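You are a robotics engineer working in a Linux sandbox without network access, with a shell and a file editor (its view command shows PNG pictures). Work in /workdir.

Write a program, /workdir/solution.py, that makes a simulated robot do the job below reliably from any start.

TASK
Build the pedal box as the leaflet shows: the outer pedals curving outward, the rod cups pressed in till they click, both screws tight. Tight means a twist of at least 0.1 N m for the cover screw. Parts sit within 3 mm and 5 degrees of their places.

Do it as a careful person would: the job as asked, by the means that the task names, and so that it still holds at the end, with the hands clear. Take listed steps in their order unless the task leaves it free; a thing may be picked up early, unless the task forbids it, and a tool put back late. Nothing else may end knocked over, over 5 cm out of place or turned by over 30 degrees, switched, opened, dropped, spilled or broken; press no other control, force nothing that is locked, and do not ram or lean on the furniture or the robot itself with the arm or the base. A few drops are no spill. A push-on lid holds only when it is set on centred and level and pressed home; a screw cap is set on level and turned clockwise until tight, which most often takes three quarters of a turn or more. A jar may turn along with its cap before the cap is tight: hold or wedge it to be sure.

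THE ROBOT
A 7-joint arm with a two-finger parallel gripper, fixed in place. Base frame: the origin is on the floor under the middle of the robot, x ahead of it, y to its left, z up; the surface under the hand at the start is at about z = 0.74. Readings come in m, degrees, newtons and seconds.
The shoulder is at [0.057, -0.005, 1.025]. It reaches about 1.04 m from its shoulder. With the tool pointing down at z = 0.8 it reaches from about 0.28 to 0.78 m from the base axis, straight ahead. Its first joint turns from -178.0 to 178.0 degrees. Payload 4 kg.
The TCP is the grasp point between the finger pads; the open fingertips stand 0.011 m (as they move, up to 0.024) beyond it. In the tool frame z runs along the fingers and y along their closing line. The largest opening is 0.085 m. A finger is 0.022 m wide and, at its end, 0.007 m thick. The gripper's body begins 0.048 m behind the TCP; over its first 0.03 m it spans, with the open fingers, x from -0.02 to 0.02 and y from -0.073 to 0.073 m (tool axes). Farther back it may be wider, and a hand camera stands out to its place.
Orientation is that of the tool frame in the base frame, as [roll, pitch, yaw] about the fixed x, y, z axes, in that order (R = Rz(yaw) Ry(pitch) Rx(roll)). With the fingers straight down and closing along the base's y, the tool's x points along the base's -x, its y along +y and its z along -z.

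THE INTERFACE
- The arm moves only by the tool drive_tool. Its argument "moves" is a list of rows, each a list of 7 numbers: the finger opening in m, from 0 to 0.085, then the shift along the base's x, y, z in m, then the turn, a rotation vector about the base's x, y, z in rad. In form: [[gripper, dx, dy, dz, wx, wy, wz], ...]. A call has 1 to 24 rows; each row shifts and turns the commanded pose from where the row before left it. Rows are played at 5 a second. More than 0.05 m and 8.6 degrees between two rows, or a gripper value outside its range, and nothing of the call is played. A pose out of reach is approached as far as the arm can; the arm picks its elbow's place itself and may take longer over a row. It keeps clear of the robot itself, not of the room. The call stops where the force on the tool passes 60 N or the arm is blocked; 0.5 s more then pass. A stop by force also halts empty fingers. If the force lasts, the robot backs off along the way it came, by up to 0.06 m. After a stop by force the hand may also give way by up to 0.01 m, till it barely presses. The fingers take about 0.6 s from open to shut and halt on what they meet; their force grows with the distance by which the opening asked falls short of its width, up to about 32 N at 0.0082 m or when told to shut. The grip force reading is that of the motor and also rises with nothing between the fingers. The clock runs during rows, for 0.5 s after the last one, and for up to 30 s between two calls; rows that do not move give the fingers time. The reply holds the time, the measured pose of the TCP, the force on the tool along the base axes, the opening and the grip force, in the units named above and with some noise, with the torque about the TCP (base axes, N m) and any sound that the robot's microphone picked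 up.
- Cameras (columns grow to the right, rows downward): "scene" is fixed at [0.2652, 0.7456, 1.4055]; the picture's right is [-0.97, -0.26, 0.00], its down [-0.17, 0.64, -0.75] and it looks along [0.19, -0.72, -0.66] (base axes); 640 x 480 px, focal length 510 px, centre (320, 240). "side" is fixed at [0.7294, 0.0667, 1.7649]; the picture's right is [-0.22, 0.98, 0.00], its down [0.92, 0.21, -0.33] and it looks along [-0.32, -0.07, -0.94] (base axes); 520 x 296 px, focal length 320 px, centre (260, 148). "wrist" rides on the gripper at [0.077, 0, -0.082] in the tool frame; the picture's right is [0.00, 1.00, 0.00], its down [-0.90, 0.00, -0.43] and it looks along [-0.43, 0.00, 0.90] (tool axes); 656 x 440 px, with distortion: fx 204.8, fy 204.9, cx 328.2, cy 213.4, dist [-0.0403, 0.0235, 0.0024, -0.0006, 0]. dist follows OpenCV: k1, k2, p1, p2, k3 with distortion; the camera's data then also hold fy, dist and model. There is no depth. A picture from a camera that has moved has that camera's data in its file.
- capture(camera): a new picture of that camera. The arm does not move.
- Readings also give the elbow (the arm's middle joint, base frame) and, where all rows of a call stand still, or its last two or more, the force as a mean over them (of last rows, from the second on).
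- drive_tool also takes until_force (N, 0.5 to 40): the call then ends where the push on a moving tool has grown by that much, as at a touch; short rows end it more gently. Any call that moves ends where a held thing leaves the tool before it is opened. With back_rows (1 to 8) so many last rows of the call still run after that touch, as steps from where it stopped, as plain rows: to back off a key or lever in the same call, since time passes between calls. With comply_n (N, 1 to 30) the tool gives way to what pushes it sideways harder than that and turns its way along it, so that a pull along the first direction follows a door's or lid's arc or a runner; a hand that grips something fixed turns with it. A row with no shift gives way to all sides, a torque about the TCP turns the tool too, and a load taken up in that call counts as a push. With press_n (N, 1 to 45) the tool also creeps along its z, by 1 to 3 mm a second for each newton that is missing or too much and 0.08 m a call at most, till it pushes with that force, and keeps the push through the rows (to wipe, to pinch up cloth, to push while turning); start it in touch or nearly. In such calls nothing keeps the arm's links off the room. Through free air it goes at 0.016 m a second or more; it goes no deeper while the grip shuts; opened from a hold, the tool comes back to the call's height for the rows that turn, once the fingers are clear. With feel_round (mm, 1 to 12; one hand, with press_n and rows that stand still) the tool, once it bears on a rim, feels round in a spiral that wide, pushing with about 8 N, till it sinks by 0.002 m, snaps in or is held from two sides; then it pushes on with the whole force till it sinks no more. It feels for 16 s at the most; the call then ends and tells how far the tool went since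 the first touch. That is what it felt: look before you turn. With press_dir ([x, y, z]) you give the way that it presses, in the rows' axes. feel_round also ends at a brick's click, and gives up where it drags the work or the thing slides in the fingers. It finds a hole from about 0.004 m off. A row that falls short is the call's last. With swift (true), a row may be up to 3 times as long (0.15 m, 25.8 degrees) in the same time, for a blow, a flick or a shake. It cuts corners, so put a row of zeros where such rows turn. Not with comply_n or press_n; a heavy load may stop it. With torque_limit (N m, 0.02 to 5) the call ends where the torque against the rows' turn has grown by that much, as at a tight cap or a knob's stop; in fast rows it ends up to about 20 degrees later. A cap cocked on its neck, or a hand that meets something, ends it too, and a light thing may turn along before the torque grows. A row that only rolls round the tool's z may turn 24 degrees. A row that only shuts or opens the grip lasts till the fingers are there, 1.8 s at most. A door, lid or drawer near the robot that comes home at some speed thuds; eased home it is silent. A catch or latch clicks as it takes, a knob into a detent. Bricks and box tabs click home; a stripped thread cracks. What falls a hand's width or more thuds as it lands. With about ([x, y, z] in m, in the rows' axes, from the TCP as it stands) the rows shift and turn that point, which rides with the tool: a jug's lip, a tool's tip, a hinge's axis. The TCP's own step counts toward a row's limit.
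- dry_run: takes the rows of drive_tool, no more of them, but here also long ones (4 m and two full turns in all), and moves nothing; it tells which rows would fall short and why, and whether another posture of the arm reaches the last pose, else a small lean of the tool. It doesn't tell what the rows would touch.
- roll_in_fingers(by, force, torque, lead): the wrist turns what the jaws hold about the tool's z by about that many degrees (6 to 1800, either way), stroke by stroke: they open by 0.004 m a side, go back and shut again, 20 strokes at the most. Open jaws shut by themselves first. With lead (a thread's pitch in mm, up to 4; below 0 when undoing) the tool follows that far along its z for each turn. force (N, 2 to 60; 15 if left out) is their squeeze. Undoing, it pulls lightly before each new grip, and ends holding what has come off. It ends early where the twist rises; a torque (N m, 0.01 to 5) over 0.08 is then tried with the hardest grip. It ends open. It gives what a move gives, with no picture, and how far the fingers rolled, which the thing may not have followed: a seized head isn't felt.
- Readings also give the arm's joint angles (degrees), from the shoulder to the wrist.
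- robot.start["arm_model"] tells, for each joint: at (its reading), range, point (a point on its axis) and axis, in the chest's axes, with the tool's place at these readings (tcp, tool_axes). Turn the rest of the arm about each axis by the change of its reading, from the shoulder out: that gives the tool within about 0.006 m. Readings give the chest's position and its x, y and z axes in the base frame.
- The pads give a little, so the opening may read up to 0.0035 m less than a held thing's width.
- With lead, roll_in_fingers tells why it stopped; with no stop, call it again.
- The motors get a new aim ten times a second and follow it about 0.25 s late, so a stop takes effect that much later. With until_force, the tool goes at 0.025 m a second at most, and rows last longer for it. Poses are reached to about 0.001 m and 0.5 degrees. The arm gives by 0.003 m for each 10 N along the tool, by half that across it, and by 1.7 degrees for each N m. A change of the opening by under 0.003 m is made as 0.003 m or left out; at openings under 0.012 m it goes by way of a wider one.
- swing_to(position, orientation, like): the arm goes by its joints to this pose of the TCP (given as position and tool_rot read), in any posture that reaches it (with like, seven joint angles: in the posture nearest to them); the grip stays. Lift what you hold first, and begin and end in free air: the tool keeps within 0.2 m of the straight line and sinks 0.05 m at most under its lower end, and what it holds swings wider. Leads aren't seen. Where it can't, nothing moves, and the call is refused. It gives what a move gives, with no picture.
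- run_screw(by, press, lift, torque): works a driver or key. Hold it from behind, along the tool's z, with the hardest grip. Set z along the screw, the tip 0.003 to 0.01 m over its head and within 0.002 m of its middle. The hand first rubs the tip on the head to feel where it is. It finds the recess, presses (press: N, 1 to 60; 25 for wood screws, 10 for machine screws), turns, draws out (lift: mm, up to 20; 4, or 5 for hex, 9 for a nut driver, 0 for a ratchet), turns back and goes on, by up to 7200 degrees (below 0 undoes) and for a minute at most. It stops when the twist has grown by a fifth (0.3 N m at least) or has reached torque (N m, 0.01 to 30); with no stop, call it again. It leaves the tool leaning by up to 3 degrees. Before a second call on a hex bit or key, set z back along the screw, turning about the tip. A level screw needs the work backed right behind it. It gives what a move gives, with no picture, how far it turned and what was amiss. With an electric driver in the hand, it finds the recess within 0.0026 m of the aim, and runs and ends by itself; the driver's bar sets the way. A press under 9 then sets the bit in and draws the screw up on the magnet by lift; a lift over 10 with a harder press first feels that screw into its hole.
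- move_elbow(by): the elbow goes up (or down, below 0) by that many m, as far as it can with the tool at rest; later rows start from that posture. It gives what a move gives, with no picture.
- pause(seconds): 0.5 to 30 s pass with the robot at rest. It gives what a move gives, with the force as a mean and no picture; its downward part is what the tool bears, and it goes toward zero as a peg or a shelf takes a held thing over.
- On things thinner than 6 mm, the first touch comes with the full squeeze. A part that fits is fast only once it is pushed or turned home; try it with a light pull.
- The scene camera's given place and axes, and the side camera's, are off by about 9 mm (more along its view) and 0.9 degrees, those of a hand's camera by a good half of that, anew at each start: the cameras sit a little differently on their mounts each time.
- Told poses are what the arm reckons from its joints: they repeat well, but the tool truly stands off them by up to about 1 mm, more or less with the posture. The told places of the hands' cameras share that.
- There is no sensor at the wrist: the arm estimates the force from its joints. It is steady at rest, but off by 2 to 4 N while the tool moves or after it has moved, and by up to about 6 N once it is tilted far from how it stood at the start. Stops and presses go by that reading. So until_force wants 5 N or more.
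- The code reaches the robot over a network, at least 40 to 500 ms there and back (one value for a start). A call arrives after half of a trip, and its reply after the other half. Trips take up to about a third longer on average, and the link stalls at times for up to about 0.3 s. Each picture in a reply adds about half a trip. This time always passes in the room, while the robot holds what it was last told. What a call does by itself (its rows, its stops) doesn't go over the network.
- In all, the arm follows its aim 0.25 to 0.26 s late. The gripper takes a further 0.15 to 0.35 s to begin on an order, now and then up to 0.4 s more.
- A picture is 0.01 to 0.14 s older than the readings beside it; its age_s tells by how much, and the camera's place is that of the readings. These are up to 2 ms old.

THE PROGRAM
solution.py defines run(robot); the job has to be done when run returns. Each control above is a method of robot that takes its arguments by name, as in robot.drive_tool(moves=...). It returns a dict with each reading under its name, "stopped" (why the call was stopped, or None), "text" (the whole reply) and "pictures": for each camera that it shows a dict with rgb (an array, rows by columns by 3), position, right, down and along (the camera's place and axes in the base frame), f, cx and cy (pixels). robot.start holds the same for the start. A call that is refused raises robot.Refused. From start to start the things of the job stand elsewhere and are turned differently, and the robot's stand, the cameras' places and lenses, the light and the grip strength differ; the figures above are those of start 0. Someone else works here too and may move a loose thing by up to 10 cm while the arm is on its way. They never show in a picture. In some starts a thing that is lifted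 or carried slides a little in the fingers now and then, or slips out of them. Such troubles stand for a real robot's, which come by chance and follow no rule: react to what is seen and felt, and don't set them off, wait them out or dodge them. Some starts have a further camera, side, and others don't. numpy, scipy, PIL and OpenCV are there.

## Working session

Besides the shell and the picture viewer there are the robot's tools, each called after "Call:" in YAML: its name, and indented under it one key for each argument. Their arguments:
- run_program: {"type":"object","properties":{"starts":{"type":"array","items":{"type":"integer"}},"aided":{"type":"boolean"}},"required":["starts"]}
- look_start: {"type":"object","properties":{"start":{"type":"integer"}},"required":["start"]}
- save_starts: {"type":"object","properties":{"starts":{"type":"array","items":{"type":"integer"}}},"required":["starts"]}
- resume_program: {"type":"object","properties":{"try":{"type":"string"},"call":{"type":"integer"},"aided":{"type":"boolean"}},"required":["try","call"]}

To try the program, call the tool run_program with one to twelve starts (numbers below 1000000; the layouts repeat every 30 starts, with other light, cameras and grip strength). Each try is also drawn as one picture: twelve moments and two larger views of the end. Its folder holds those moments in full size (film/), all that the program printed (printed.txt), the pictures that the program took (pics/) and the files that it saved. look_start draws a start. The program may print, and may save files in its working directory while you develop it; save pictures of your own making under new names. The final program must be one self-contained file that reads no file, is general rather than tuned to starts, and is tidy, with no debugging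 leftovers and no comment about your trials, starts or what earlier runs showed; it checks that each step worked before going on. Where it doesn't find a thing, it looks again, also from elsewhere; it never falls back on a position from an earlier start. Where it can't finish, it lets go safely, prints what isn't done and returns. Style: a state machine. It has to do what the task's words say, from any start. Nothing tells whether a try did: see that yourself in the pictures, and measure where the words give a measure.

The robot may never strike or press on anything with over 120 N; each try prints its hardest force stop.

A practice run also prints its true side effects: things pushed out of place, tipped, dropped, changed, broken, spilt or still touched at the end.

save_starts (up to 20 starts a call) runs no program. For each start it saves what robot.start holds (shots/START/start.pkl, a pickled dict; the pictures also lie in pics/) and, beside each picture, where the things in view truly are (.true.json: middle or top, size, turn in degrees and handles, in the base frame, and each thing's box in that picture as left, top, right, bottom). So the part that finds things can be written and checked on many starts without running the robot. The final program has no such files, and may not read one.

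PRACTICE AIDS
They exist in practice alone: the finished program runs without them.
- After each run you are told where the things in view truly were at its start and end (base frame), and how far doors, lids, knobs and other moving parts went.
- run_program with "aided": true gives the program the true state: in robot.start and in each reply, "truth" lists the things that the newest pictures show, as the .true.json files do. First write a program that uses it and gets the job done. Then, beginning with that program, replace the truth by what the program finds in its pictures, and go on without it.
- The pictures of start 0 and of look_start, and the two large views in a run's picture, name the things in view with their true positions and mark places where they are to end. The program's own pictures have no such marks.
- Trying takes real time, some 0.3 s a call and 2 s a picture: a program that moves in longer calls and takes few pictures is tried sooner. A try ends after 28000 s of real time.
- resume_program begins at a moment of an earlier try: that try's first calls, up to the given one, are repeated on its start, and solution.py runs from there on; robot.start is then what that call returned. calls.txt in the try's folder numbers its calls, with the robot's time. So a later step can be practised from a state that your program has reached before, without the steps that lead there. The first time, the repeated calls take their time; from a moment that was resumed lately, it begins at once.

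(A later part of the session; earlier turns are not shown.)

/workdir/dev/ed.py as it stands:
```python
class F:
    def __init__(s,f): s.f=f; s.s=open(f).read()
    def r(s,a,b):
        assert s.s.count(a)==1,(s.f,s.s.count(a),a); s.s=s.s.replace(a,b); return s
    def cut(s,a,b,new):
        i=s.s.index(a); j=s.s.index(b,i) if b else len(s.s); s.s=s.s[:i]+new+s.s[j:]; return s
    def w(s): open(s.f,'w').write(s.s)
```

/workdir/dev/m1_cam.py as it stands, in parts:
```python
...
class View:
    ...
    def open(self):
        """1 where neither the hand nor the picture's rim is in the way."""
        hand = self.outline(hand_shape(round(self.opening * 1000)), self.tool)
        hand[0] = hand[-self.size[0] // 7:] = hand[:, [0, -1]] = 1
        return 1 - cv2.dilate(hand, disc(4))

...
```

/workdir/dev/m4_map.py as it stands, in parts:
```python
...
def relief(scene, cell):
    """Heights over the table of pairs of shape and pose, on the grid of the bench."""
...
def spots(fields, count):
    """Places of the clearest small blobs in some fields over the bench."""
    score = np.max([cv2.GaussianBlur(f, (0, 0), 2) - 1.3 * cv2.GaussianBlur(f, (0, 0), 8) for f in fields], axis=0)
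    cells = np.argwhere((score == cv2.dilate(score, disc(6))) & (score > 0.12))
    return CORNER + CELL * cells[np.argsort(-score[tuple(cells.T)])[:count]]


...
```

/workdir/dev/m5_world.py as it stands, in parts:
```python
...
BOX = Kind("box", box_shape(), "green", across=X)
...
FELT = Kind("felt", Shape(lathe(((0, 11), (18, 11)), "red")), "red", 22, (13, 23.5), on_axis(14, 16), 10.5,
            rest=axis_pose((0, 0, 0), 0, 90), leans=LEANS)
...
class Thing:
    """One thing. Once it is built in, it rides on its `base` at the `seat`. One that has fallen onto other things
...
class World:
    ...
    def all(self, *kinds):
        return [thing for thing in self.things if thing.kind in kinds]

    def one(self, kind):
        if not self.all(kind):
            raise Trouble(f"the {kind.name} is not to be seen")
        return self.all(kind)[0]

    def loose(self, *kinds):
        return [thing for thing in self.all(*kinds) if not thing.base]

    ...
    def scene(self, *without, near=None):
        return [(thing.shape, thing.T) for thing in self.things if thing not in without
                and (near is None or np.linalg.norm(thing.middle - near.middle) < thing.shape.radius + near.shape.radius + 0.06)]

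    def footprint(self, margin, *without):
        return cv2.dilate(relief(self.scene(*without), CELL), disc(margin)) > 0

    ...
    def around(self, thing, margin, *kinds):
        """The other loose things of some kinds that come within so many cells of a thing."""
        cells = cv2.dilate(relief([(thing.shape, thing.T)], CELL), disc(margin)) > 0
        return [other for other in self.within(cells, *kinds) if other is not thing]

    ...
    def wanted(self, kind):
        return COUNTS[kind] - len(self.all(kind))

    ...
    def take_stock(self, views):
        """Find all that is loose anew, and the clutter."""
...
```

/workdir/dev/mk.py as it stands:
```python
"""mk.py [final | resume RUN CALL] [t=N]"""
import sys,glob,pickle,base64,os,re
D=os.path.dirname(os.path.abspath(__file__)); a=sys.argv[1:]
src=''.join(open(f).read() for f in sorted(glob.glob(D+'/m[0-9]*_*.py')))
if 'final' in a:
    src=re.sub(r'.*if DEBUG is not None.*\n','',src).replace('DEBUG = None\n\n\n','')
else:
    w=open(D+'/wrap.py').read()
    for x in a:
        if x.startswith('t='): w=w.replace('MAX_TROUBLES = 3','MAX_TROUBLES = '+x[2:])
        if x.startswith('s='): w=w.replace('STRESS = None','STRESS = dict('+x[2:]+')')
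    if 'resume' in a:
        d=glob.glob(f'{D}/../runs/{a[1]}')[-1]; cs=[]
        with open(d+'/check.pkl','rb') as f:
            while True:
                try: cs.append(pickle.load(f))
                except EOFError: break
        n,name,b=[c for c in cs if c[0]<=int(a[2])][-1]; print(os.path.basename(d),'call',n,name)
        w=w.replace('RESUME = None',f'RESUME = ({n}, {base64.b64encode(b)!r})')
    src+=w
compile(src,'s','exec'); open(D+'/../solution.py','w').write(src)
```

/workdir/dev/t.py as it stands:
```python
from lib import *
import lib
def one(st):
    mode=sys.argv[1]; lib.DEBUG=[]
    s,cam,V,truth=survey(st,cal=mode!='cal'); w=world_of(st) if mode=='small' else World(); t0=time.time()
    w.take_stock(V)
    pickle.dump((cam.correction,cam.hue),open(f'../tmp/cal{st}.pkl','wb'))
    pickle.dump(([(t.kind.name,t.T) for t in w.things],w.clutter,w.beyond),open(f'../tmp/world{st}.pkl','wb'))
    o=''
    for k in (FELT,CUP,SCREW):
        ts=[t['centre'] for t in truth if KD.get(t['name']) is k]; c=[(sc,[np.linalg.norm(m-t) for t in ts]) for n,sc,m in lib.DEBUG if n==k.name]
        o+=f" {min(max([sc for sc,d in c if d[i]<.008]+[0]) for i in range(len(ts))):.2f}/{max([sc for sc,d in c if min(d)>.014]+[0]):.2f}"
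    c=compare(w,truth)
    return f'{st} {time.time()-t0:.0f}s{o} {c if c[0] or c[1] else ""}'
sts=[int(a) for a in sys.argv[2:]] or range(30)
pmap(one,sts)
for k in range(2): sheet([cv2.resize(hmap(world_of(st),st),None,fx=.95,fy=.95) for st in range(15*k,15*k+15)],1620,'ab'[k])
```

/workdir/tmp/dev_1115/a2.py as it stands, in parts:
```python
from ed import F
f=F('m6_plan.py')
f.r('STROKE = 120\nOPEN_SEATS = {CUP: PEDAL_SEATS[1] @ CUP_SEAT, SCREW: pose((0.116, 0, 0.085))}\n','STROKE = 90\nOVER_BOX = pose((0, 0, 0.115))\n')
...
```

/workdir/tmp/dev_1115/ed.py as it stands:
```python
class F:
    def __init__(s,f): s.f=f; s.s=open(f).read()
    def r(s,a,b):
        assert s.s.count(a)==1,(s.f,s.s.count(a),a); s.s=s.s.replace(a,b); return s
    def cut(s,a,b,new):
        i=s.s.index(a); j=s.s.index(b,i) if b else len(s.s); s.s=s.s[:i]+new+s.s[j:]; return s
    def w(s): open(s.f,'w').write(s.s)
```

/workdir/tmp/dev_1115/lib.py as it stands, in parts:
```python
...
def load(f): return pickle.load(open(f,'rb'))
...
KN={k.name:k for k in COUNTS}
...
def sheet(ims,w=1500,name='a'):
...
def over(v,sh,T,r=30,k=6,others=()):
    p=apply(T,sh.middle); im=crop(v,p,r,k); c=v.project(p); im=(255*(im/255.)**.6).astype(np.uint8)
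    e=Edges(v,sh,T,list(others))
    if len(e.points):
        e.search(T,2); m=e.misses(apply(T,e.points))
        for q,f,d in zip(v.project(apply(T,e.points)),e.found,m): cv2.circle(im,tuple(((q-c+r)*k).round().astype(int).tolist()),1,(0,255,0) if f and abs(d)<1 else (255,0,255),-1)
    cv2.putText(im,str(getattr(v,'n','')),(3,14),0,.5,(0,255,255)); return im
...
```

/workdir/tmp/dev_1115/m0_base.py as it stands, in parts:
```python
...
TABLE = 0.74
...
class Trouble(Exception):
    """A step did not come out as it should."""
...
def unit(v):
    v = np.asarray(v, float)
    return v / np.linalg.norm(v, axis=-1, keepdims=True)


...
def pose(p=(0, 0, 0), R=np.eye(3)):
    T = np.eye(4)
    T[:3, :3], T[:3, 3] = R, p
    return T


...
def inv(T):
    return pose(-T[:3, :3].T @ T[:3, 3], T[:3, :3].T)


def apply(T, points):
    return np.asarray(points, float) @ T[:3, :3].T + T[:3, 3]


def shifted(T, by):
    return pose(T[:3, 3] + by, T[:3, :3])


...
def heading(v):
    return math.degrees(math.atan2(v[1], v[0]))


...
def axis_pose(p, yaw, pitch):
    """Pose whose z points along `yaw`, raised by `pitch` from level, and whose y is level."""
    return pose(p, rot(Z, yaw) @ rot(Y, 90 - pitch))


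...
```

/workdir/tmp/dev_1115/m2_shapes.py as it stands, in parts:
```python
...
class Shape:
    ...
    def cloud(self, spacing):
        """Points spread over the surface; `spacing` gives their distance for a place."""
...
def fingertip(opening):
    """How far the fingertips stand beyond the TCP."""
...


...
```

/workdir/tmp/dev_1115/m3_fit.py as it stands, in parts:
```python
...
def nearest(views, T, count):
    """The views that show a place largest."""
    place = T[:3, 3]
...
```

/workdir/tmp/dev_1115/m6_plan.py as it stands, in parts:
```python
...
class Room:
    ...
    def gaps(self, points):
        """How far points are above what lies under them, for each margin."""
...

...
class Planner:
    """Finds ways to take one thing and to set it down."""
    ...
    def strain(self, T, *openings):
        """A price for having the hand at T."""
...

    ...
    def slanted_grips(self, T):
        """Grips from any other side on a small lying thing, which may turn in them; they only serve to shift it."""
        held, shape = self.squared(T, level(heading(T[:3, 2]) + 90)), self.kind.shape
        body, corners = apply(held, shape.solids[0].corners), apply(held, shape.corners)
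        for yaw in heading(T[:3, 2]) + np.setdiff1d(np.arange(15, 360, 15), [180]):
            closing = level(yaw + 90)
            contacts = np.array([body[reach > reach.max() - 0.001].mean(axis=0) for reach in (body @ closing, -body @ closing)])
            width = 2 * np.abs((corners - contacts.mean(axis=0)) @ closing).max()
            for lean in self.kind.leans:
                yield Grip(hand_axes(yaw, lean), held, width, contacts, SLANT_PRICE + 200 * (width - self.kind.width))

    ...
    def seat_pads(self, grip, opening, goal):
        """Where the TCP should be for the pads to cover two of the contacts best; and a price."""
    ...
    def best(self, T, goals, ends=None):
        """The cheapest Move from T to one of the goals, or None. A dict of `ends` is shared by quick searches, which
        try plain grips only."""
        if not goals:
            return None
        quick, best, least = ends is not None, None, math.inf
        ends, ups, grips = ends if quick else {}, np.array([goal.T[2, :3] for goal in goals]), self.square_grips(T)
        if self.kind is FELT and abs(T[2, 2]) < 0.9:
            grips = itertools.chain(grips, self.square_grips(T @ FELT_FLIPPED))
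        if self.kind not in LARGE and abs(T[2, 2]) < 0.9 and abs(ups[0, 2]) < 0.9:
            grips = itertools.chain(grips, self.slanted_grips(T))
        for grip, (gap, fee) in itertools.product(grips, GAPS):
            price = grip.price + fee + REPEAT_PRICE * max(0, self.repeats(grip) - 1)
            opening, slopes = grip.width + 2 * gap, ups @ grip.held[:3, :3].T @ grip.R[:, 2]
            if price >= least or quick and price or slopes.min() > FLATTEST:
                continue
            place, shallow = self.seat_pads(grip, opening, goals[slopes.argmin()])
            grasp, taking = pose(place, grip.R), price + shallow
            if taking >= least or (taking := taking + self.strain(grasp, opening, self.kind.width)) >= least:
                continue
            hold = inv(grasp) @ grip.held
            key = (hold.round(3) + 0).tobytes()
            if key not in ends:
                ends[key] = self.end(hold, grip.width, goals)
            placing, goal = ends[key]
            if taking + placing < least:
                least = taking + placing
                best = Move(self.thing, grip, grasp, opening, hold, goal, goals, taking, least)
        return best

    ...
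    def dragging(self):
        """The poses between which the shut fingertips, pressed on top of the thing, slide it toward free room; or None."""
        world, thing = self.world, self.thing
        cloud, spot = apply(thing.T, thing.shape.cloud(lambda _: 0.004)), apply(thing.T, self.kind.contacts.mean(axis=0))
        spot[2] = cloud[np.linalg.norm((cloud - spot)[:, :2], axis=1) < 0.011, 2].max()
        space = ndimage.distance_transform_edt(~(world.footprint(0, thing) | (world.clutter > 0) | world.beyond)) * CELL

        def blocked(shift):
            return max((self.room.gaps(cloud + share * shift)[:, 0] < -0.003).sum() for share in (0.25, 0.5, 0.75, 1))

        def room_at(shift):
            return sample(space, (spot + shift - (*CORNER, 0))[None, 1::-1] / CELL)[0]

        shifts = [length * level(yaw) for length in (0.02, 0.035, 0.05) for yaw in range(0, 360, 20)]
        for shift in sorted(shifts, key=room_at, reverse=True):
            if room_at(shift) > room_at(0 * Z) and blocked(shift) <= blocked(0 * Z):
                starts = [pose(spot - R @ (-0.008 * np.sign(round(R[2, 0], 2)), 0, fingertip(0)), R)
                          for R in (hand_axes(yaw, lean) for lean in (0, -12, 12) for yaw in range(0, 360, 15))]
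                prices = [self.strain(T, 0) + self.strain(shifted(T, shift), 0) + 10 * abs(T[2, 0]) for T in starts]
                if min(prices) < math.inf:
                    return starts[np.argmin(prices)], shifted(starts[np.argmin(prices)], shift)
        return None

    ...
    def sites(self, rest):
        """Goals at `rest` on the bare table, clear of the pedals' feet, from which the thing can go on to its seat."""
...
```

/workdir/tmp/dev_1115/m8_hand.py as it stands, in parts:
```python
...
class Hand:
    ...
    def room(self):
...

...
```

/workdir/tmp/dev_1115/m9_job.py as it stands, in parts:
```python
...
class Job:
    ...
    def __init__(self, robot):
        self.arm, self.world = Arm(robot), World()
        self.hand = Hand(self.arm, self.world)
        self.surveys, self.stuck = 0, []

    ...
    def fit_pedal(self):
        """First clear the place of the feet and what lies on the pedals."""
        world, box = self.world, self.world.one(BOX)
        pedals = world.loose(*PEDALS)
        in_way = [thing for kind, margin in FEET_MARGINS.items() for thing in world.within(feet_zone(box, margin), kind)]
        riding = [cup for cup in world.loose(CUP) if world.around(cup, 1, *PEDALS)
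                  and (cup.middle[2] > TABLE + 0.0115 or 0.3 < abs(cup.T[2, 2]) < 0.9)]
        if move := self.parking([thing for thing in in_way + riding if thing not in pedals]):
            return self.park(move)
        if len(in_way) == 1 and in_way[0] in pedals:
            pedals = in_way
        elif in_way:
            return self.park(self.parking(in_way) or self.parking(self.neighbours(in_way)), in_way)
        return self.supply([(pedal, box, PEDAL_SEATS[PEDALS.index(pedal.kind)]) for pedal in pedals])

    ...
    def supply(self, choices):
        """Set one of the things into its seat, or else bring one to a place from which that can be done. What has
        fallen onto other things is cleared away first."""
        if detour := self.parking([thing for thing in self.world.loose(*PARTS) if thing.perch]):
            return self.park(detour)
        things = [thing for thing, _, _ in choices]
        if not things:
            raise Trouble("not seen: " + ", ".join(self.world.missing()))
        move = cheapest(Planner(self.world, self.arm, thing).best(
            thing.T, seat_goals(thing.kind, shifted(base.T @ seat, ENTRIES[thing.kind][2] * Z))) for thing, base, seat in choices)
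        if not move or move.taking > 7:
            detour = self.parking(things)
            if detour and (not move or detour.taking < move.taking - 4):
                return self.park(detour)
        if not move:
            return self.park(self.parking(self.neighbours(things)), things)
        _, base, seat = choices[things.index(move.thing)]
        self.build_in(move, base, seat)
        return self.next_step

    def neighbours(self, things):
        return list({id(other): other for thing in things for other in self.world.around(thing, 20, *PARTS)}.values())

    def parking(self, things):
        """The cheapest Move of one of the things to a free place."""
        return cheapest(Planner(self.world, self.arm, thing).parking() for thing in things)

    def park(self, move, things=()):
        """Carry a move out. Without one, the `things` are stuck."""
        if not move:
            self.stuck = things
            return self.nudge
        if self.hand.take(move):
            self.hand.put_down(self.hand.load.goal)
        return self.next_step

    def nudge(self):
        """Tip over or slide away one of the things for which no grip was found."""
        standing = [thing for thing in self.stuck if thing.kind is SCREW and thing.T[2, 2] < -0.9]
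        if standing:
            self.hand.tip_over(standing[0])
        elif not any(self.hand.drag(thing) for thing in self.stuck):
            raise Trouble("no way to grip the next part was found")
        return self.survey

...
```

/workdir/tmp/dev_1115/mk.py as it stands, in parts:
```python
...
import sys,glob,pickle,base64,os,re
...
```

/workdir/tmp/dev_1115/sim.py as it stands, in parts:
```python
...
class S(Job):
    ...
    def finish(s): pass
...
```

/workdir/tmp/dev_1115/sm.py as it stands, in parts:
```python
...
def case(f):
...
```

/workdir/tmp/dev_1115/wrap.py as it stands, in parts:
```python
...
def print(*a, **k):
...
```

```bash
cd /workdir/dev; cat > e.py <<'EOF'
from ed import F
F('m5_world.py').r('places += list(spots([field], self.wanted(kind) + 3))','places += list(spots([field.clip(0, 1)], self.wanted(kind) + 8))').w()
EOF
python e.py; cat > x1.py <<'EOF'
from sm import *
import lib
ims=[]
for f in ['038_152_149','038_152_239','038_154_149']:
    j,odd,V=case(f'../tmp/sm_{f}.pkl'); w=j.world; w.take_stock(V); t=odd[0]; p=np.array(t['centre'])
    th=min(w.all(FELT),key=lambda x:np.linalg.norm(x.middle-p)); B=w.one(BOX).T
    print(f,apply(inv(B),p),(inv(B)@th.T)[:3,2],heading(B[:3,0]),B[:3,3],[ (bool(x.base),apply(inv(B),x.middle).round(3)) for x in w.all(FELT)])
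    pickle.dump(([(x.kind.name,x.T,x.perch) for x in w.things],w.clutter,w.beyond),open(f'../tmp/w_{f}.pkl','wb'))
    ims+=[over(v,th.shape,th.T,35,3) for v in nearest(V,pose(p),6)]
sheet(ims,1280)
EOF
python x1.py; sed -n 1,75p m2_shapes.py | grep -n "def box_shape" ; grep -n -A32 "def box_shape" m2_shapes.py
```

```text
038_152_149 [-0.0034 -0.0261  0.023 ] [-0.9028 -0.0511  0.427 ] -90.9973055924917 [0.5621 0.0661 0.74  ] [(False, array([ 0.075, -0.101,  0.009])), (False, array([ 0.334, -0.011,  0.009])), (False, array([-0.003, -0.027,  0.022]))]
038_152_239 [-0.0035 -0.0264  0.023 ] [-0.7867 -0.0941  0.6102] -91.06290127556204 [0.5623 0.066  0.74  ] [(False, array([-0.069, -0.134,  0.009])), (False, array([ 0.075, -0.101,  0.009])), (False, array([-0.002, -0.027,  0.021]))]
038_154_149 [-0.0839 -0.0269  0.025 ] [0. 0. 1.] -88.66892043024609 [0.5218 0.1587 0.74  ] [(False, array([-0.057, -0.112,  0.009])), (False, array([0.153, 0.161, 0.009])), (False, array([-0.084, -0.027,  0.024]))]
87:def box_shape():
88-    """Origin under the middle of the body; +y points to the green shelf."""
89-    top = 54.8
90-    solids = [block((-129.8, 129.8), (-51.7, 51.7), (1, 14.4), "black"), block((-102, 102), (-38.6, 38.6), (14, 14.5), "wood"),
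91-              block((-90, 90), (51.7, 92), (1, 21), "black"), block((-87, 87), (60.8, 91.6), (21, 23.8), "green")]
92-    for s in (-1, 1):
93-        solids += [block((s * 102.8, s * 129.8), (-51.7, 51.7), (14, top), "black"),
94-                   block((s * 102.6, s * 102.8), (-38.8, 38.8), (14, top), "wood"),
95-                   lathe(((top, 4), (63, 4), (65, 2.8)), "wood", s * 116, s * 33)]
96-        for xs in ((-102.8, -82.6), (-57.4, -12.6), (12.6, 57.4), (82.6, 102.8)):
97-            solids += [block(xs, (s * 39, s * 51.7), (14, top), "black"), block(xs, (s * 38.8, s * 39), (14, top), "wood")]
98-        for x in LANES:
99-            solids += [block((x + s * 10, x + s * 12.6), (t * 38.8, t * 51.7), (20, 53), "red") for t in (-1, 1)]
100-            solids += [block((x + s * 10.6, x + s * 23.9), ys, (14.5, z), "brown")
101-                       for ys, z in (((4.2, 11.5), 48), ((11.5, 23.5), 32), ((23.5, 30.5), 48))]
102-    return Shape(*solids)
103-
104-
105-def pedal_shape(bend):
106-    """Origin under the pin; +y points to the rear, and the foot curves toward `bend` times +x."""
107-    def section(y, half, shift):
108-        return [(bend * shift + s * (half - inset), y, z) for s in (-1, 1) for inset, z in ((2, 0.5), (0, 3.5), (0, 10), (3, 14))]
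109-
110-    foot = [(-83, 9.4, 0), (-100, 10.7, 1), (-120, 14.9, 4.1), (-140, 18.9, 8.4), (-152, 19.3, 11.5), (-160, 15, 13.5), (-166, 7, 15)]
111-    pin = lathe(((-21, 3), (21, 3)), "steel").corners * 1000
112-    return Shape(block((-9.1, 9.1), (-83, 42.7), (0.5, 13.2), "gold"), block((-13.3, 13.3), (42.7, 73.2), (0.5, 13.5), "gold"),
113-                 Solid(pin[:, [2, 1, 0]] + (0, 0, 7), "steel"),
114-                 *(Solid(section(*a) + section(*b), "gold") for a, b in zip(foot, foot[1:])))
115-
116-
117-def cover_shape():
118-    return Shape(block((-134, 134), (-55, 55), (0.3, 14.9), "black"), block((-36, 36), (-25, 25), (14.9, 21), "black"),
119-                 block((-21.6, 21.6), (-13.8, 13.8), (21, 55.3), "wood"))
```

View /workdir/tmp/a.png

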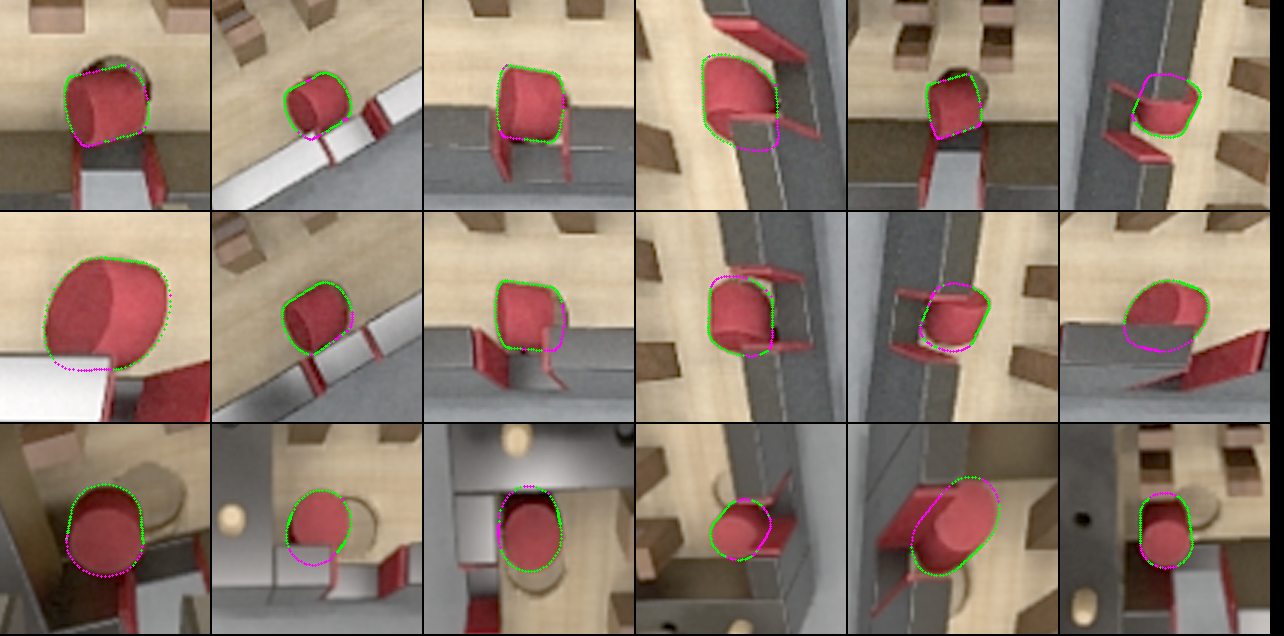

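```bash
cd /workdir/dev; cat > e.py <<'EOF'
from ed import F
f=F('m6_plan.py')
f.r('''        body, corners = apply(held, shape.solids[0].corners), apply(held, shape.corners)
''','''        body, corners = apply(held, shape.solids[0].corners), apply(held, shape.corners)
        play = 0.001 + 0.3 * self.kind.width * abs(T[2, 2])
''')
f.r('reach > reach.max() - 0.001]','reach > reach.max() - play]')
f.r('''        space = ndimage.distance_transform_edt(~(world.footprint(0, thing) | (world.clutter > 0) | world.beyond)) * CELL

        def blocked''','''        higher = relief(world.scene(thing), CELL) > cloud[:, 2].min() - TABLE + 0.006
        space = ndimage.distance_transform_edt(~(higher | (world.clutter > 0) | world.beyond)) * CELL

        def blocked''')
f.r('for length in (0.02, 0.035, 0.05)','for length in (0.012, 0.02, 0.035, 0.05)')
f.cut('''        for shift in sorted(shifts, key=room_at''','''        return None

    def parking''','''        for ahead, shift in itertools.product((0, 0.005), sorted(shifts, key=room_at, reverse=True)):
            if room_at(shift) > room_at(0 * Z) and blocked(shift) <= blocked(0 * Z):
                starts = [pose(spot + ahead * unit(shift) - R @ (-0.008 * np.sign(round(R[2, 0], 2)), 0, fingertip(0)), R)
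                          for R in (hand_axes(yaw, lean) for lean in (0, -12, 12) for yaw in range(0, 360, 15))]
                prices = [self.strain(T, 0) + self.strain(shifted(T, shift), 0) + 10 * abs(T[2, 0]) for T in starts]
                if min(prices) < math.inf:
                    return starts[np.argmin(prices)], shifted(starts[np.argmin(prices)], shift)
''')
f.w()
EOF
python e.py; cat > x1.py <<'EOF'
from sm import *
import lib
for f in ['038_152_149','038_152_239','038_154_149']:
    j,odd,V=case(f'../tmp/sm_{f}.pkl'); w=j.world; th_,w.clutter,w.beyond=load(f'../tmp/w_{f}.pkl'); w.things=[Thing(KN[n],T,p) for n,T,p in th_]; p=np.array(odd[0]['centre'])
    th=min(w.all(FELT),key=lambda x:np.linalg.norm(x.middle-p)); B=w.one(BOX).T
    P=Planner(w,j.arm,th); t0=time.time(); m=P.parking(); t1=time.time(); d=P.dragging()
    print(f,m and (m.taking,m.opening,(inv(B)@m.grasp).round(3)),d and [apply(inv(B),x[:3,3]) for x in d],d and (inv(B)@d[0])[:3,:3],t1-t0,time.time()-t1)
EOF
python x1.py
```

```text
038_152_149 None None None 1.803478717803955 0.03364253044128418
038_152_239 None None None 1.8362934589385986 0.030632972717285156
038_154_149 None [array([-0.0829, -0.0245,  0.058 ]), array([-0.0654, -0.0149,  0.058 ])] [[ 0.275   0.9597  0.0585]
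 [ 0.9387 -0.2812  0.1995]
 [ 0.2079  0.     -0.9781]] 2.075798511505127 0.19663166999816895
```

```bash
cd /workdir/dev; cat > x1.py <<'EOF'
from sm import *
import lib
for f in ['038_152_149']:
    j,odd,V=case(f'../tmp/sm_{f}.pkl'); w=j.world; th_,w.clutter,w.beyond=load(f'../tmp/w_{f}.pkl'); w.things=[Thing(KN[n],T,p) for n,T,p in th_]; p=np.array(odd[0]['centre'])
    th=min(w.all(FELT),key=lambda x:np.linalg.norm(x.middle-p)); B=w.one(BOX).T
    P=Planner(w,j.arm,th); goals=P.sites(FELT_LYING); print(len(goals)); ups=np.array([g.T[2,:3] for g in goals])
    for g in P.slanted_grips(th.T):
        if abs(g.R[2,2])<.999: continue
        sl=ups@g.held[:3,:3].T@g.R[:,2]; op=g.width+.005
        pl,sh=P.seat_pads(g,op,goals[sl.argmin()])
        print(round(heading((inv(B)[:3,:3]@g.R)[:,1])),round(g.width*1000,1),apply(inv(B),g.contacts).round(4).tolist(),sl.min().round(2),round(sh,1),P.strain(pose(pl,g.R),op,.022))
    cloud=apply(th.T,th.shape.cloud(lambda _:.004)); print(cloud[:,2].min()-TABLE,(P.room.gaps(cloud)[:,0]<-.003).sum())
EOF
python x1.py
```

```text
130
-72 25.5 [[0.0064, -0.0359, 0.0197], [-0.0121, -0.0181, 0.0247]] -0.9 inf inf
-57 27.7 [[0.0064, -0.0359, 0.0197], [-0.0121, -0.0181, 0.0247]] -0.9 inf inf
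-42 28.4 [[0.0076, -0.0349, 0.0222], [-0.0133, -0.0191, 0.0221]] -0.9 inf inf
-27 27.8 [[0.0079, -0.0336, 0.0231], [-0.0136, -0.0204, 0.0212]] -0.9 inf inf
-12 26.4 [[0.0087, -0.0301, 0.025], [-0.0144, -0.0238, 0.0193]] -0.9 inf inf
3 25.7 [[0.0086, -0.0264, 0.0253], [-0.0143, -0.0276, 0.019]] -0.9 inf inf
18 26.4 [[0.0082, -0.0226, 0.025], [-0.0139, -0.0314, 0.0193]] -0.9 inf inf
33 27.8 [[0.0071, -0.0192, 0.0231], [-0.0128, -0.0348, 0.0212]] -0.9 inf inf
48 28.4 [[0.0066, -0.018, 0.0222], [-0.0123, -0.036, 0.0221]] -0.9 inf inf
63 27.7 [[0.0054, -0.0172, 0.0197], [-0.0111, -0.0368, 0.0247]] -0.9 inf inf
78 25.5 [[0.0054, -0.0172, 0.0197], [-0.0111, -0.0368, 0.0247]] -0.9 inf inf
108 25.5 [[-0.0121, -0.0181, 0.0247], [0.0064, -0.0359, 0.0197]] -0.9 inf inf
123 27.7 [[-0.0121, -0.0181, 0.0247], [0.0064, -0.0359, 0.0197]] -0.9 inf inf
138 28.4 [[-0.0133, -0.0191, 0.0221], [0.0076, -0.0349, 0.0222]] -0.9 inf inf
153 27.8 [[-0.0136, -0.0204, 0.0212], [0.0079, -0.0336, 0.0231]] -0.9 inf inf
168 26.4 [[-0.0144, -0.0238, 0.0193], [0.0087, -0.0301, 0.025]] -0.9 inf inf
-177 25.7 [[-0.0143, -0.0276, 0.019], [0.0086, -0.0264, 0.0253]] -0.9 inf inf
-162 26.4 [[-0.0139, -0.0314, 0.0193], [0.0082, -0.0226, 0.025]] -0.9 inf inf
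-147 27.8 [[-0.0128, -0.0348, 0.0212], [0.0071, -0.0192, 0.0231]] -0.9 inf inf
-132 28.4 [[-0.0123, -0.036, 0.0221], [0.0066, -0.018, 0.0222]] -0.9 inf inf
-117 27.7 [[-0.0111, -0.0368, 0.0247], [0.0054, -0.0172, 0.0197]] -0.9 inf inf
-102 25.5 [[-0.0111, -0.0368, 0.0247], [0.0054, -0.0172, 0.0197]] -0.9 inf inf
0.00840429114398622 34
```

```bash
cd /workdir/dev; grep -n -A6 "def axis_pose" m0_base.py; cat > e.py <<'EOF'
from ed import F
f=F('m6_plan.py')
f.r('''        play = 0.001 + 0.3 * self.kind.width * abs(T[2, 2])
''','''        play = 0.001 + 0.3 * self.kind.width * abs(T[2, 2])
        if self.kind is FELT:
            held = axis_pose(apply(held, shape.middle), heading(T[:3, 2]), 0) @ pose(-shape.middle)
''')
f.r('cloud[:, 2].min() - TABLE + 0.006','cloud[:, 2].min() - TABLE + 0.008')
f.w()
f=F('m9_job.py')
f.r('''        if detour := self.parking([thing for thing in self.world.loose(*PARTS) if thing.perch]):
            return self.park(detour)
        things = [thing for thing, _, _ in choices]
''','''        fallen, things = [thing for thing in self.world.loose(*PARTS) if thing.perch], [thing for thing, _, _ in choices]
        if detour := self.parking(fallen):
            return self.park(detour)
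        if stuck := [thing for thing in fallen if thing in things or thing.kind not in LARGE]:
            return self.park(None, stuck)
''')
f.w()
EOF
cat > x1.py <<'EOF'
from sm import *
import lib
for f in ['038_152_149','038_152_239','038_154_149']:
    j,odd,V=case(f'../tmp/sm_{f}.pkl'); w=j.world; th_,w.clutter,w.beyond=load(f'../tmp/w_{f}.pkl'); w.things=[Thing(KN[n],T,p) for n,T,p in th_]; p=np.array(odd[0]['centre'])
    th=min(w.all(FELT),key=lambda x:np.linalg.norm(x.middle-p)); B=w.one(BOX).T
    P=Planner(w,j.arm,th); t0=time.time(); m=P.parking(); t1=time.time(); d=P.dragging()
    print(f,m and (m.taking,m.opening,(inv(B)@m.grasp).round(3),(m.goal@inv(m.hold))[:3,2]),d and [apply(inv(B),x[:3,3]) for x in d],t1-t0,time.time()-t1)
EOF
python e.py; python x1.py
```

```text
74:def axis_pose(p, yaw, pitch):
75-    """Pose whose z points along `yaw`, raised by `pitch` from level, and whose y is level."""
76-    return pose(p, rot(Z, yaw) @ rot(Y, 90 - pitch))
77-
78-
79-def hand_axes(yaw, lean=0.0):
80-    """Tool axes that point down, with the camera behind the hand as seen along `yaw`.
038_152_149 (np.float64(23.504734406309673), np.float64(0.0356711747851138), array([[-0.057,  0.998,  0.   , -0.003],
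       [ 0.998,  0.057,  0.   , -0.021],
       [ 0.   ,  0.   , -1.   ,  0.041],
       [ 0.   ,  0.   ,  0.   ,  1.   ]]), array([-0., -0., -1.])) [array([-0.0069, -0.0249,  0.0613]), array([ 0.0006, -0.0155,  0.0613])] 2.184898853302002 0.1982884407043457
038_152_239 (np.float64(15.598087832146863), np.float64(0.03786622746470555), array([[ 0.14 ,  0.99 , -0.025, -0.   ],
       [ 0.975, -0.142, -0.172, -0.017],
       [-0.174,  0.   , -0.985,  0.042],
       [ 0.   ,  0.   ,  0.   ,  1.   ]]), array([-0.1422, -0.0996, -0.9848])) [array([-0.0051, -0.0249,  0.0604]), array([ 0.0025, -0.0155,  0.0604])] 2.28263258934021 0.16541290283203125
038_154_149 None [array([-0.0829, -0.0245,  0.058 ]), array([-0.0654, -0.0149,  0.058 ])] 2.1085073947906494 0.1739048957824707
```

```bash
cd /workdir/dev; cat > e.py <<'EOF'
from ed import F
f=F('m9_job.py')
f.cut('''        fallen, things = [thing for thing in self.world''','''        if not things:
            raise''','''        fallen, things = [thing for thing in self.world.loose(*PARTS) if thing.perch], [thing for thing, _, _ in choices]
        if detour := self.parking(fallen):
            return self.park(detour)
''')
f.r('''        if not move or move.taking > 7:
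            detour = self.parking(things)
''','''        if fallen and not (move and move.thing in fallen):
            return self.park(None, fallen)
        if not move or move.taking > 7:
            detour = self.parking(things)
''')
f.r('return self.park(self.parking(self.neighbours(things)), things)','return self.park(None, things)')
f.r('return self.park(self.parking(in_way) or self.parking(self.neighbours(in_way)), in_way)','return self.park(self.parking(in_way), in_way)')
f.cut('    def neighbours(self, things):','    def parking(self, things):','')
f.r('''            return self.nudge
''','''            return self.free
''')
f.r('''    def nudge(self):
        """Tip over or slide away one of the things for which no grip was found."""
''','''    def free(self):
        """Clear away what lies beside the stuck things, as long as that may help."""
        beside = {id(other): other for thing in self.stuck for other in self.world.around(thing, 20, *PARTS)}
        move = self.cleared < 3 and self.parking(beside.values())
        self.cleared = self.cleared + 1 if move else 0
        return self.park(move) if move else self.nudge

    def nudge(self):
        """Tip over or slide away one of the stuck things."""
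''')
f.r('self.surveys, self.stuck = 0, []','self.surveys, self.cleared, self.stuck = 0, 0, []')
f.w()
EOF
python e.py; cat sim.py | head -50
```

```text
from lib import *
def yl(T): return f'{round(heading(T[:3,1])-90)%360},{round(math.degrees(math.asin(-T[2,0])))}'+(f',r{round(math.degrees(math.asin(T[2,1])))}' if abs(T[2,1])>.03 else '')
class R: start=load('../shots/0/start.pkl')
class S(Job):
    def park(s,m,th=()):
        if not m: raise Trouble('stuck '+str(''))
        s.out.append(f'{"PS"[int(m.grip.price>8.6)]}{m.thing.kind.name[:4]}:{m.taking:.0f}'+(f'({yl(m.grasp)})' if m.taking>7 else '')); m.thing.T=m.goal; s.world.homes.setdefault(m.thing.kind,m.grip.held)
        if len(s.out)>24: raise Trouble('loop')
        return s.next_step
    def build_in(s,m,base,seat):
        s.out.append(f'{m.thing.kind.name[:4]}:{m.taking:.0f}/{m.cost-m.taking:.0f}'+(f'({yl(m.grasp)})' if m.taking>7 else '')); m.thing.build_in(base,seat,pose((base.T@seat)[:3,3],m.goal[:3,:3]))
    def finish(s): pass
    def run_down(s):
        for t in s.world.all(SCREW): t.run_down=bool(t.base)
        return s.next_step
class H:
    load=None
    def __init__(s,j): s.j=j
    def take(s,m):
        s.load=m; s.j.world.homes.setdefault(DRIVER,m.grip.held); s.j.out.append(f'drv:{m.taking:.0f}/{m.cost-m.taking:.0f}({yl(m.grasp)})')
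    def tighten(s,t):
        a,p=Planner(s.j.world,s.j.arm,s.load.thing).strokes(t.T[:3,3],s.load.hold); s.j.out.append(f'{a[0][2]}+{a[1][2]}:{p:.0f}'); t.tight=True
    def put_down(s,g): s.j.out.append('own' if g is s.load.grip.held else 'home'); s.load.thing.T=g; s.load=None
def one(st):
    j=S(R); j.world=world_of(st); j.out=[]; j.hand=H(j); t0=time.time(); state=j.next_step
    if os.environ.get('DRV'):
        w=j.world; b=w.one(BOX); c=w.one(COVER); c.build_in(b,COVER_SEAT,b.T@COVER_SEAT)
        for k,se in zip(PEDALS,PEDAL_SEATS): w.one(k).build_in(b,se,b.T@se)
        for t,se in zip(w.all(FELT),FELT_SEATS): t.build_in(b,se,b.T@se)
        for t,k in zip(w.all(CUP),PEDALS): t.build_in(w.one(k),CUP_SEAT,w.one(k).T@CUP_SEAT)
        for t,se in zip(w.all(SCREW),SCREW_SEATS): t.build_in(c,se,c.T@se)
    try:
        while state: state=state()
    except Trouble as e: j.out.append(f'TROUBLE {state.__name__} {e}')
    pickle.dump(([(t.kind.name,t.T) for t in j.world.things],j.world.clutter,j.world.beyond),open(f'../tmp/worldend{st}.pkl','wb'))
    cv2.imwrite(f'../tmp/sim{st}.png',hmap(j.world,st))
    return f'{st} {time.time()-t0:.0f}s '+' '.join(j.out)
if __name__=='__main__': pmap(one,[int(a) for a in sys.argv[1:]] or range(30))
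```

```bash
cd /workdir/dev; cat > e.py <<'EOF'
from ed import F
F('sim.py').r("        if not m: raise Trouble('stuck '+str(''))\n","        if not m: s.stuck=th; s.out.append('FREE'); return s.free\n").r("    def finish(s): pass\n","    def finish(s): pass\n    def nudge(s): raise Trouble('stuck')\n").w()
EOF
python e.py; time python t.py small | cut -c1-110; time python sim.py > ../tmp/sim.txt; grep -c . ../tmp/sim.txt; grep -E "FREE|TROUBLE" ../tmp/sim.txt | cut -c1-330
```

```text
0 7s 0.58/0.17 0.67/0.27 0.47/0.13 
1 9s 0.77/0.15 0.54/0.20 0.61/0.15 
2 7s 0.57/0.11 0.56/0.20 0.45/0.30 
3 8s 0.73/0.18 0.55/0.28 0.66/0.28 
4 7s 0.82/0.16 0.67/0.21 0.60/0.25 
5 8s 0.70/0.20 0.63/0.28 0.47/0.17 
6 8s 0.78/0.17 0.55/0.22 0.53/0.05 
7 8s 0.79/0.20 0.48/0.24 0.50/0.09 
8 8s 0.73/0.17 0.52/0.24 0.64/0.09 
9 8s 0.76/0.16 0.58/0.20 0.49/0.25 
10 7s 0.71/0.20 0.45/0.26 0.59/0.00 
11 7s 0.86/0.16 0.41/0.25 0.58/0.08 
12 7s 0.76/0.17 0.57/0.25 0.60/0.27 
13 7s 0.76/0.18 0.62/0.30 0.44/0.19 
14 8s 0.66/0.17 0.53/0.20 0.55/0.24 
15 7s 0.76/0.18 0.55/0.12 0.61/0.07 
16 7s 0.78/0.15 0.56/0.02 0.48/0.14 
17 8s 0.72/0.18 0.49/0.17 0.50/0.25 (['sustain pedal [-3, 0, 0]'], [])
18 7s 0.52/0.19 0.58/0.23 0.59/0.20 
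19 8s 0.75/0.17 0.67/0.24 0.43/0.14 
20 7s 0.71/0.19 0.52/0.25 0.53/0.20 
21 7s 0.79/0.19 0.64/0.25 0.47/0.08 
22 7s 0.72/0.14 0.52/0.23 0.61/0.13 
23 7s 0.64/0.15 0.44/0.19 0.59/0.28 
24 7s 0.67/0.16 0.71/0.25 0.47/0.17 
25 7s 0.63/0.19 0.58/0.11 0.68/0.10 
26 7s 0.67/0.22 0.69/0.30 0.47/0.15 
27 7s 0.64/0.18 0.53/0.24 0.66/0.00 
28 8s 0.76/0.12 0.57/0.18 0.57/0.35 
29 7s 0.79/0.18 0.50/0.23 0.60/0.07 
30
9 24s felt:1/14 felt:2/5 felt:3/6 Pcove:0 Prod :1 soft:1/2 sust:1/2 FREE Prod :1 FREE Srod :12(258,-10) midd:1/2 rod :2/3 rod :2/3 rod :2/3 cove:0/0 Pscre:1 scre:3/2 Pscre:1 scre:3/2 drv:0/3(259,-52) 110+110:0 80+80:2 home
22 26s felt:1/14 Pfelt:0 felt:1/5 Pfelt:0 felt:1/5 Pscre:1 midd:8/2(0,0,r-12) sust:17/2(352,0) FREE Prod :8(230,-20) FREE Srod :12(269,-10) soft:0/2 rod :2/3 rod :2/3 Prod :13(355,0,r-12) rod :2/3 cove:0/0 scre:2/2 Pscre:1 scre:2/2 drv:1/4(270,-52) 80+80:2 80+80:2 home
real	1m53.235s
user	3m40.062s
sys	0m1.262s

real	5m15.662s
user	9m53.585s
sys	0m8.180s
```

```bash
cd /workdir/dev; sed -i 's/self.cleared < 3/self.cleared < 4/' m9_job.py; grep -n -i -B1 -A14 "stress" wrap.py | head -60; python mk.py t=24 s=felt=2,screw=2,cup=1
```

```text
102-    after(Hand, 'drag', lambda s, r, b, th: (s.look(), say(f'  DRAG {th.kind.name} {r} {err(th)}')))
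103:    if STRESS:
104-        rng, old_check, drops = np.random.default_rng(int(abs(P.start['pictures']['wrist']['rgb'].sum()))), Hand.check_load, {}
105-        def check_load(s):
106-            if s.load and not s.arm.dropped and s.arm.opening > s.load.reading[0] and sys._getframe(1).f_code.co_name in ('hover', 'look'):
107-                k = s.load.thing.kind; name = k.name.split()[-1]
108-                near = np.linalg.norm(s.arm.T[:2, 3] - s.world.one(BOX).T[:2, 3]) < 0.19
109:                if drops.get(name, 0) < STRESS.get(name, 0) and rng.random() < (0.3 if near else 0.02):
110-                    drops[name] = drops.get(name, 0) + 1
111-                    s.arm.move(shifted(s.arm.T, [*rng.normal(0, .012, 2), 0.002])); say(f'DROP {k.name} at {s.arm.T[:3,3].round(3).tolist()}')
112-                    s.arm.set_grip(s.arm.opening + 0.012); s.arm.dropped = True
113-            old_check(s)
114-        Hand.check_load = check_load
115-    old_recover, count = Job.recover, [0]
116-    def recover(s):
117-        count[0] += 1
118-        return s.give_up if count[0] >= MAX_TROUBLES or len(MSG) > 4 and len(set(MSG[-5:])) == 1 and 'slipped' not in MSG[-1] else old_recover(s)
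119-    Job.recover = recover
120-    old_init = Trouble.__init__
121-    Trouble.__init__ = lambda s, m: (old_init(s, m), say('TROUBLE ' + m), MSG.append(m[:30])) and None
122-
123-
--
128-MAX_TROUBLES = 3
129:STRESS = None
130-MSG = []
131-import builtins
132-def print(*a, **k):
133-    e = sys.exc_info()[1]
134-    if e is not None and not isinstance(e, (Trouble, P.Refused)) and 'file' not in k: builtins.print('BUG ' + traceback.format_exc()); say('BUG ' + traceback.format_exc())
135-    builtins.print(*[str(x)[:90] if 'file' not in k else x for x in a], **k)
136-
137-
138-def run(robot):
139-    global P
140-    P = Proxy(robot, RESUME[0] if RESUME else 0); instrument()
141-    try:
142-        if not RESUME: return Job(P).run()
143-        import io
```

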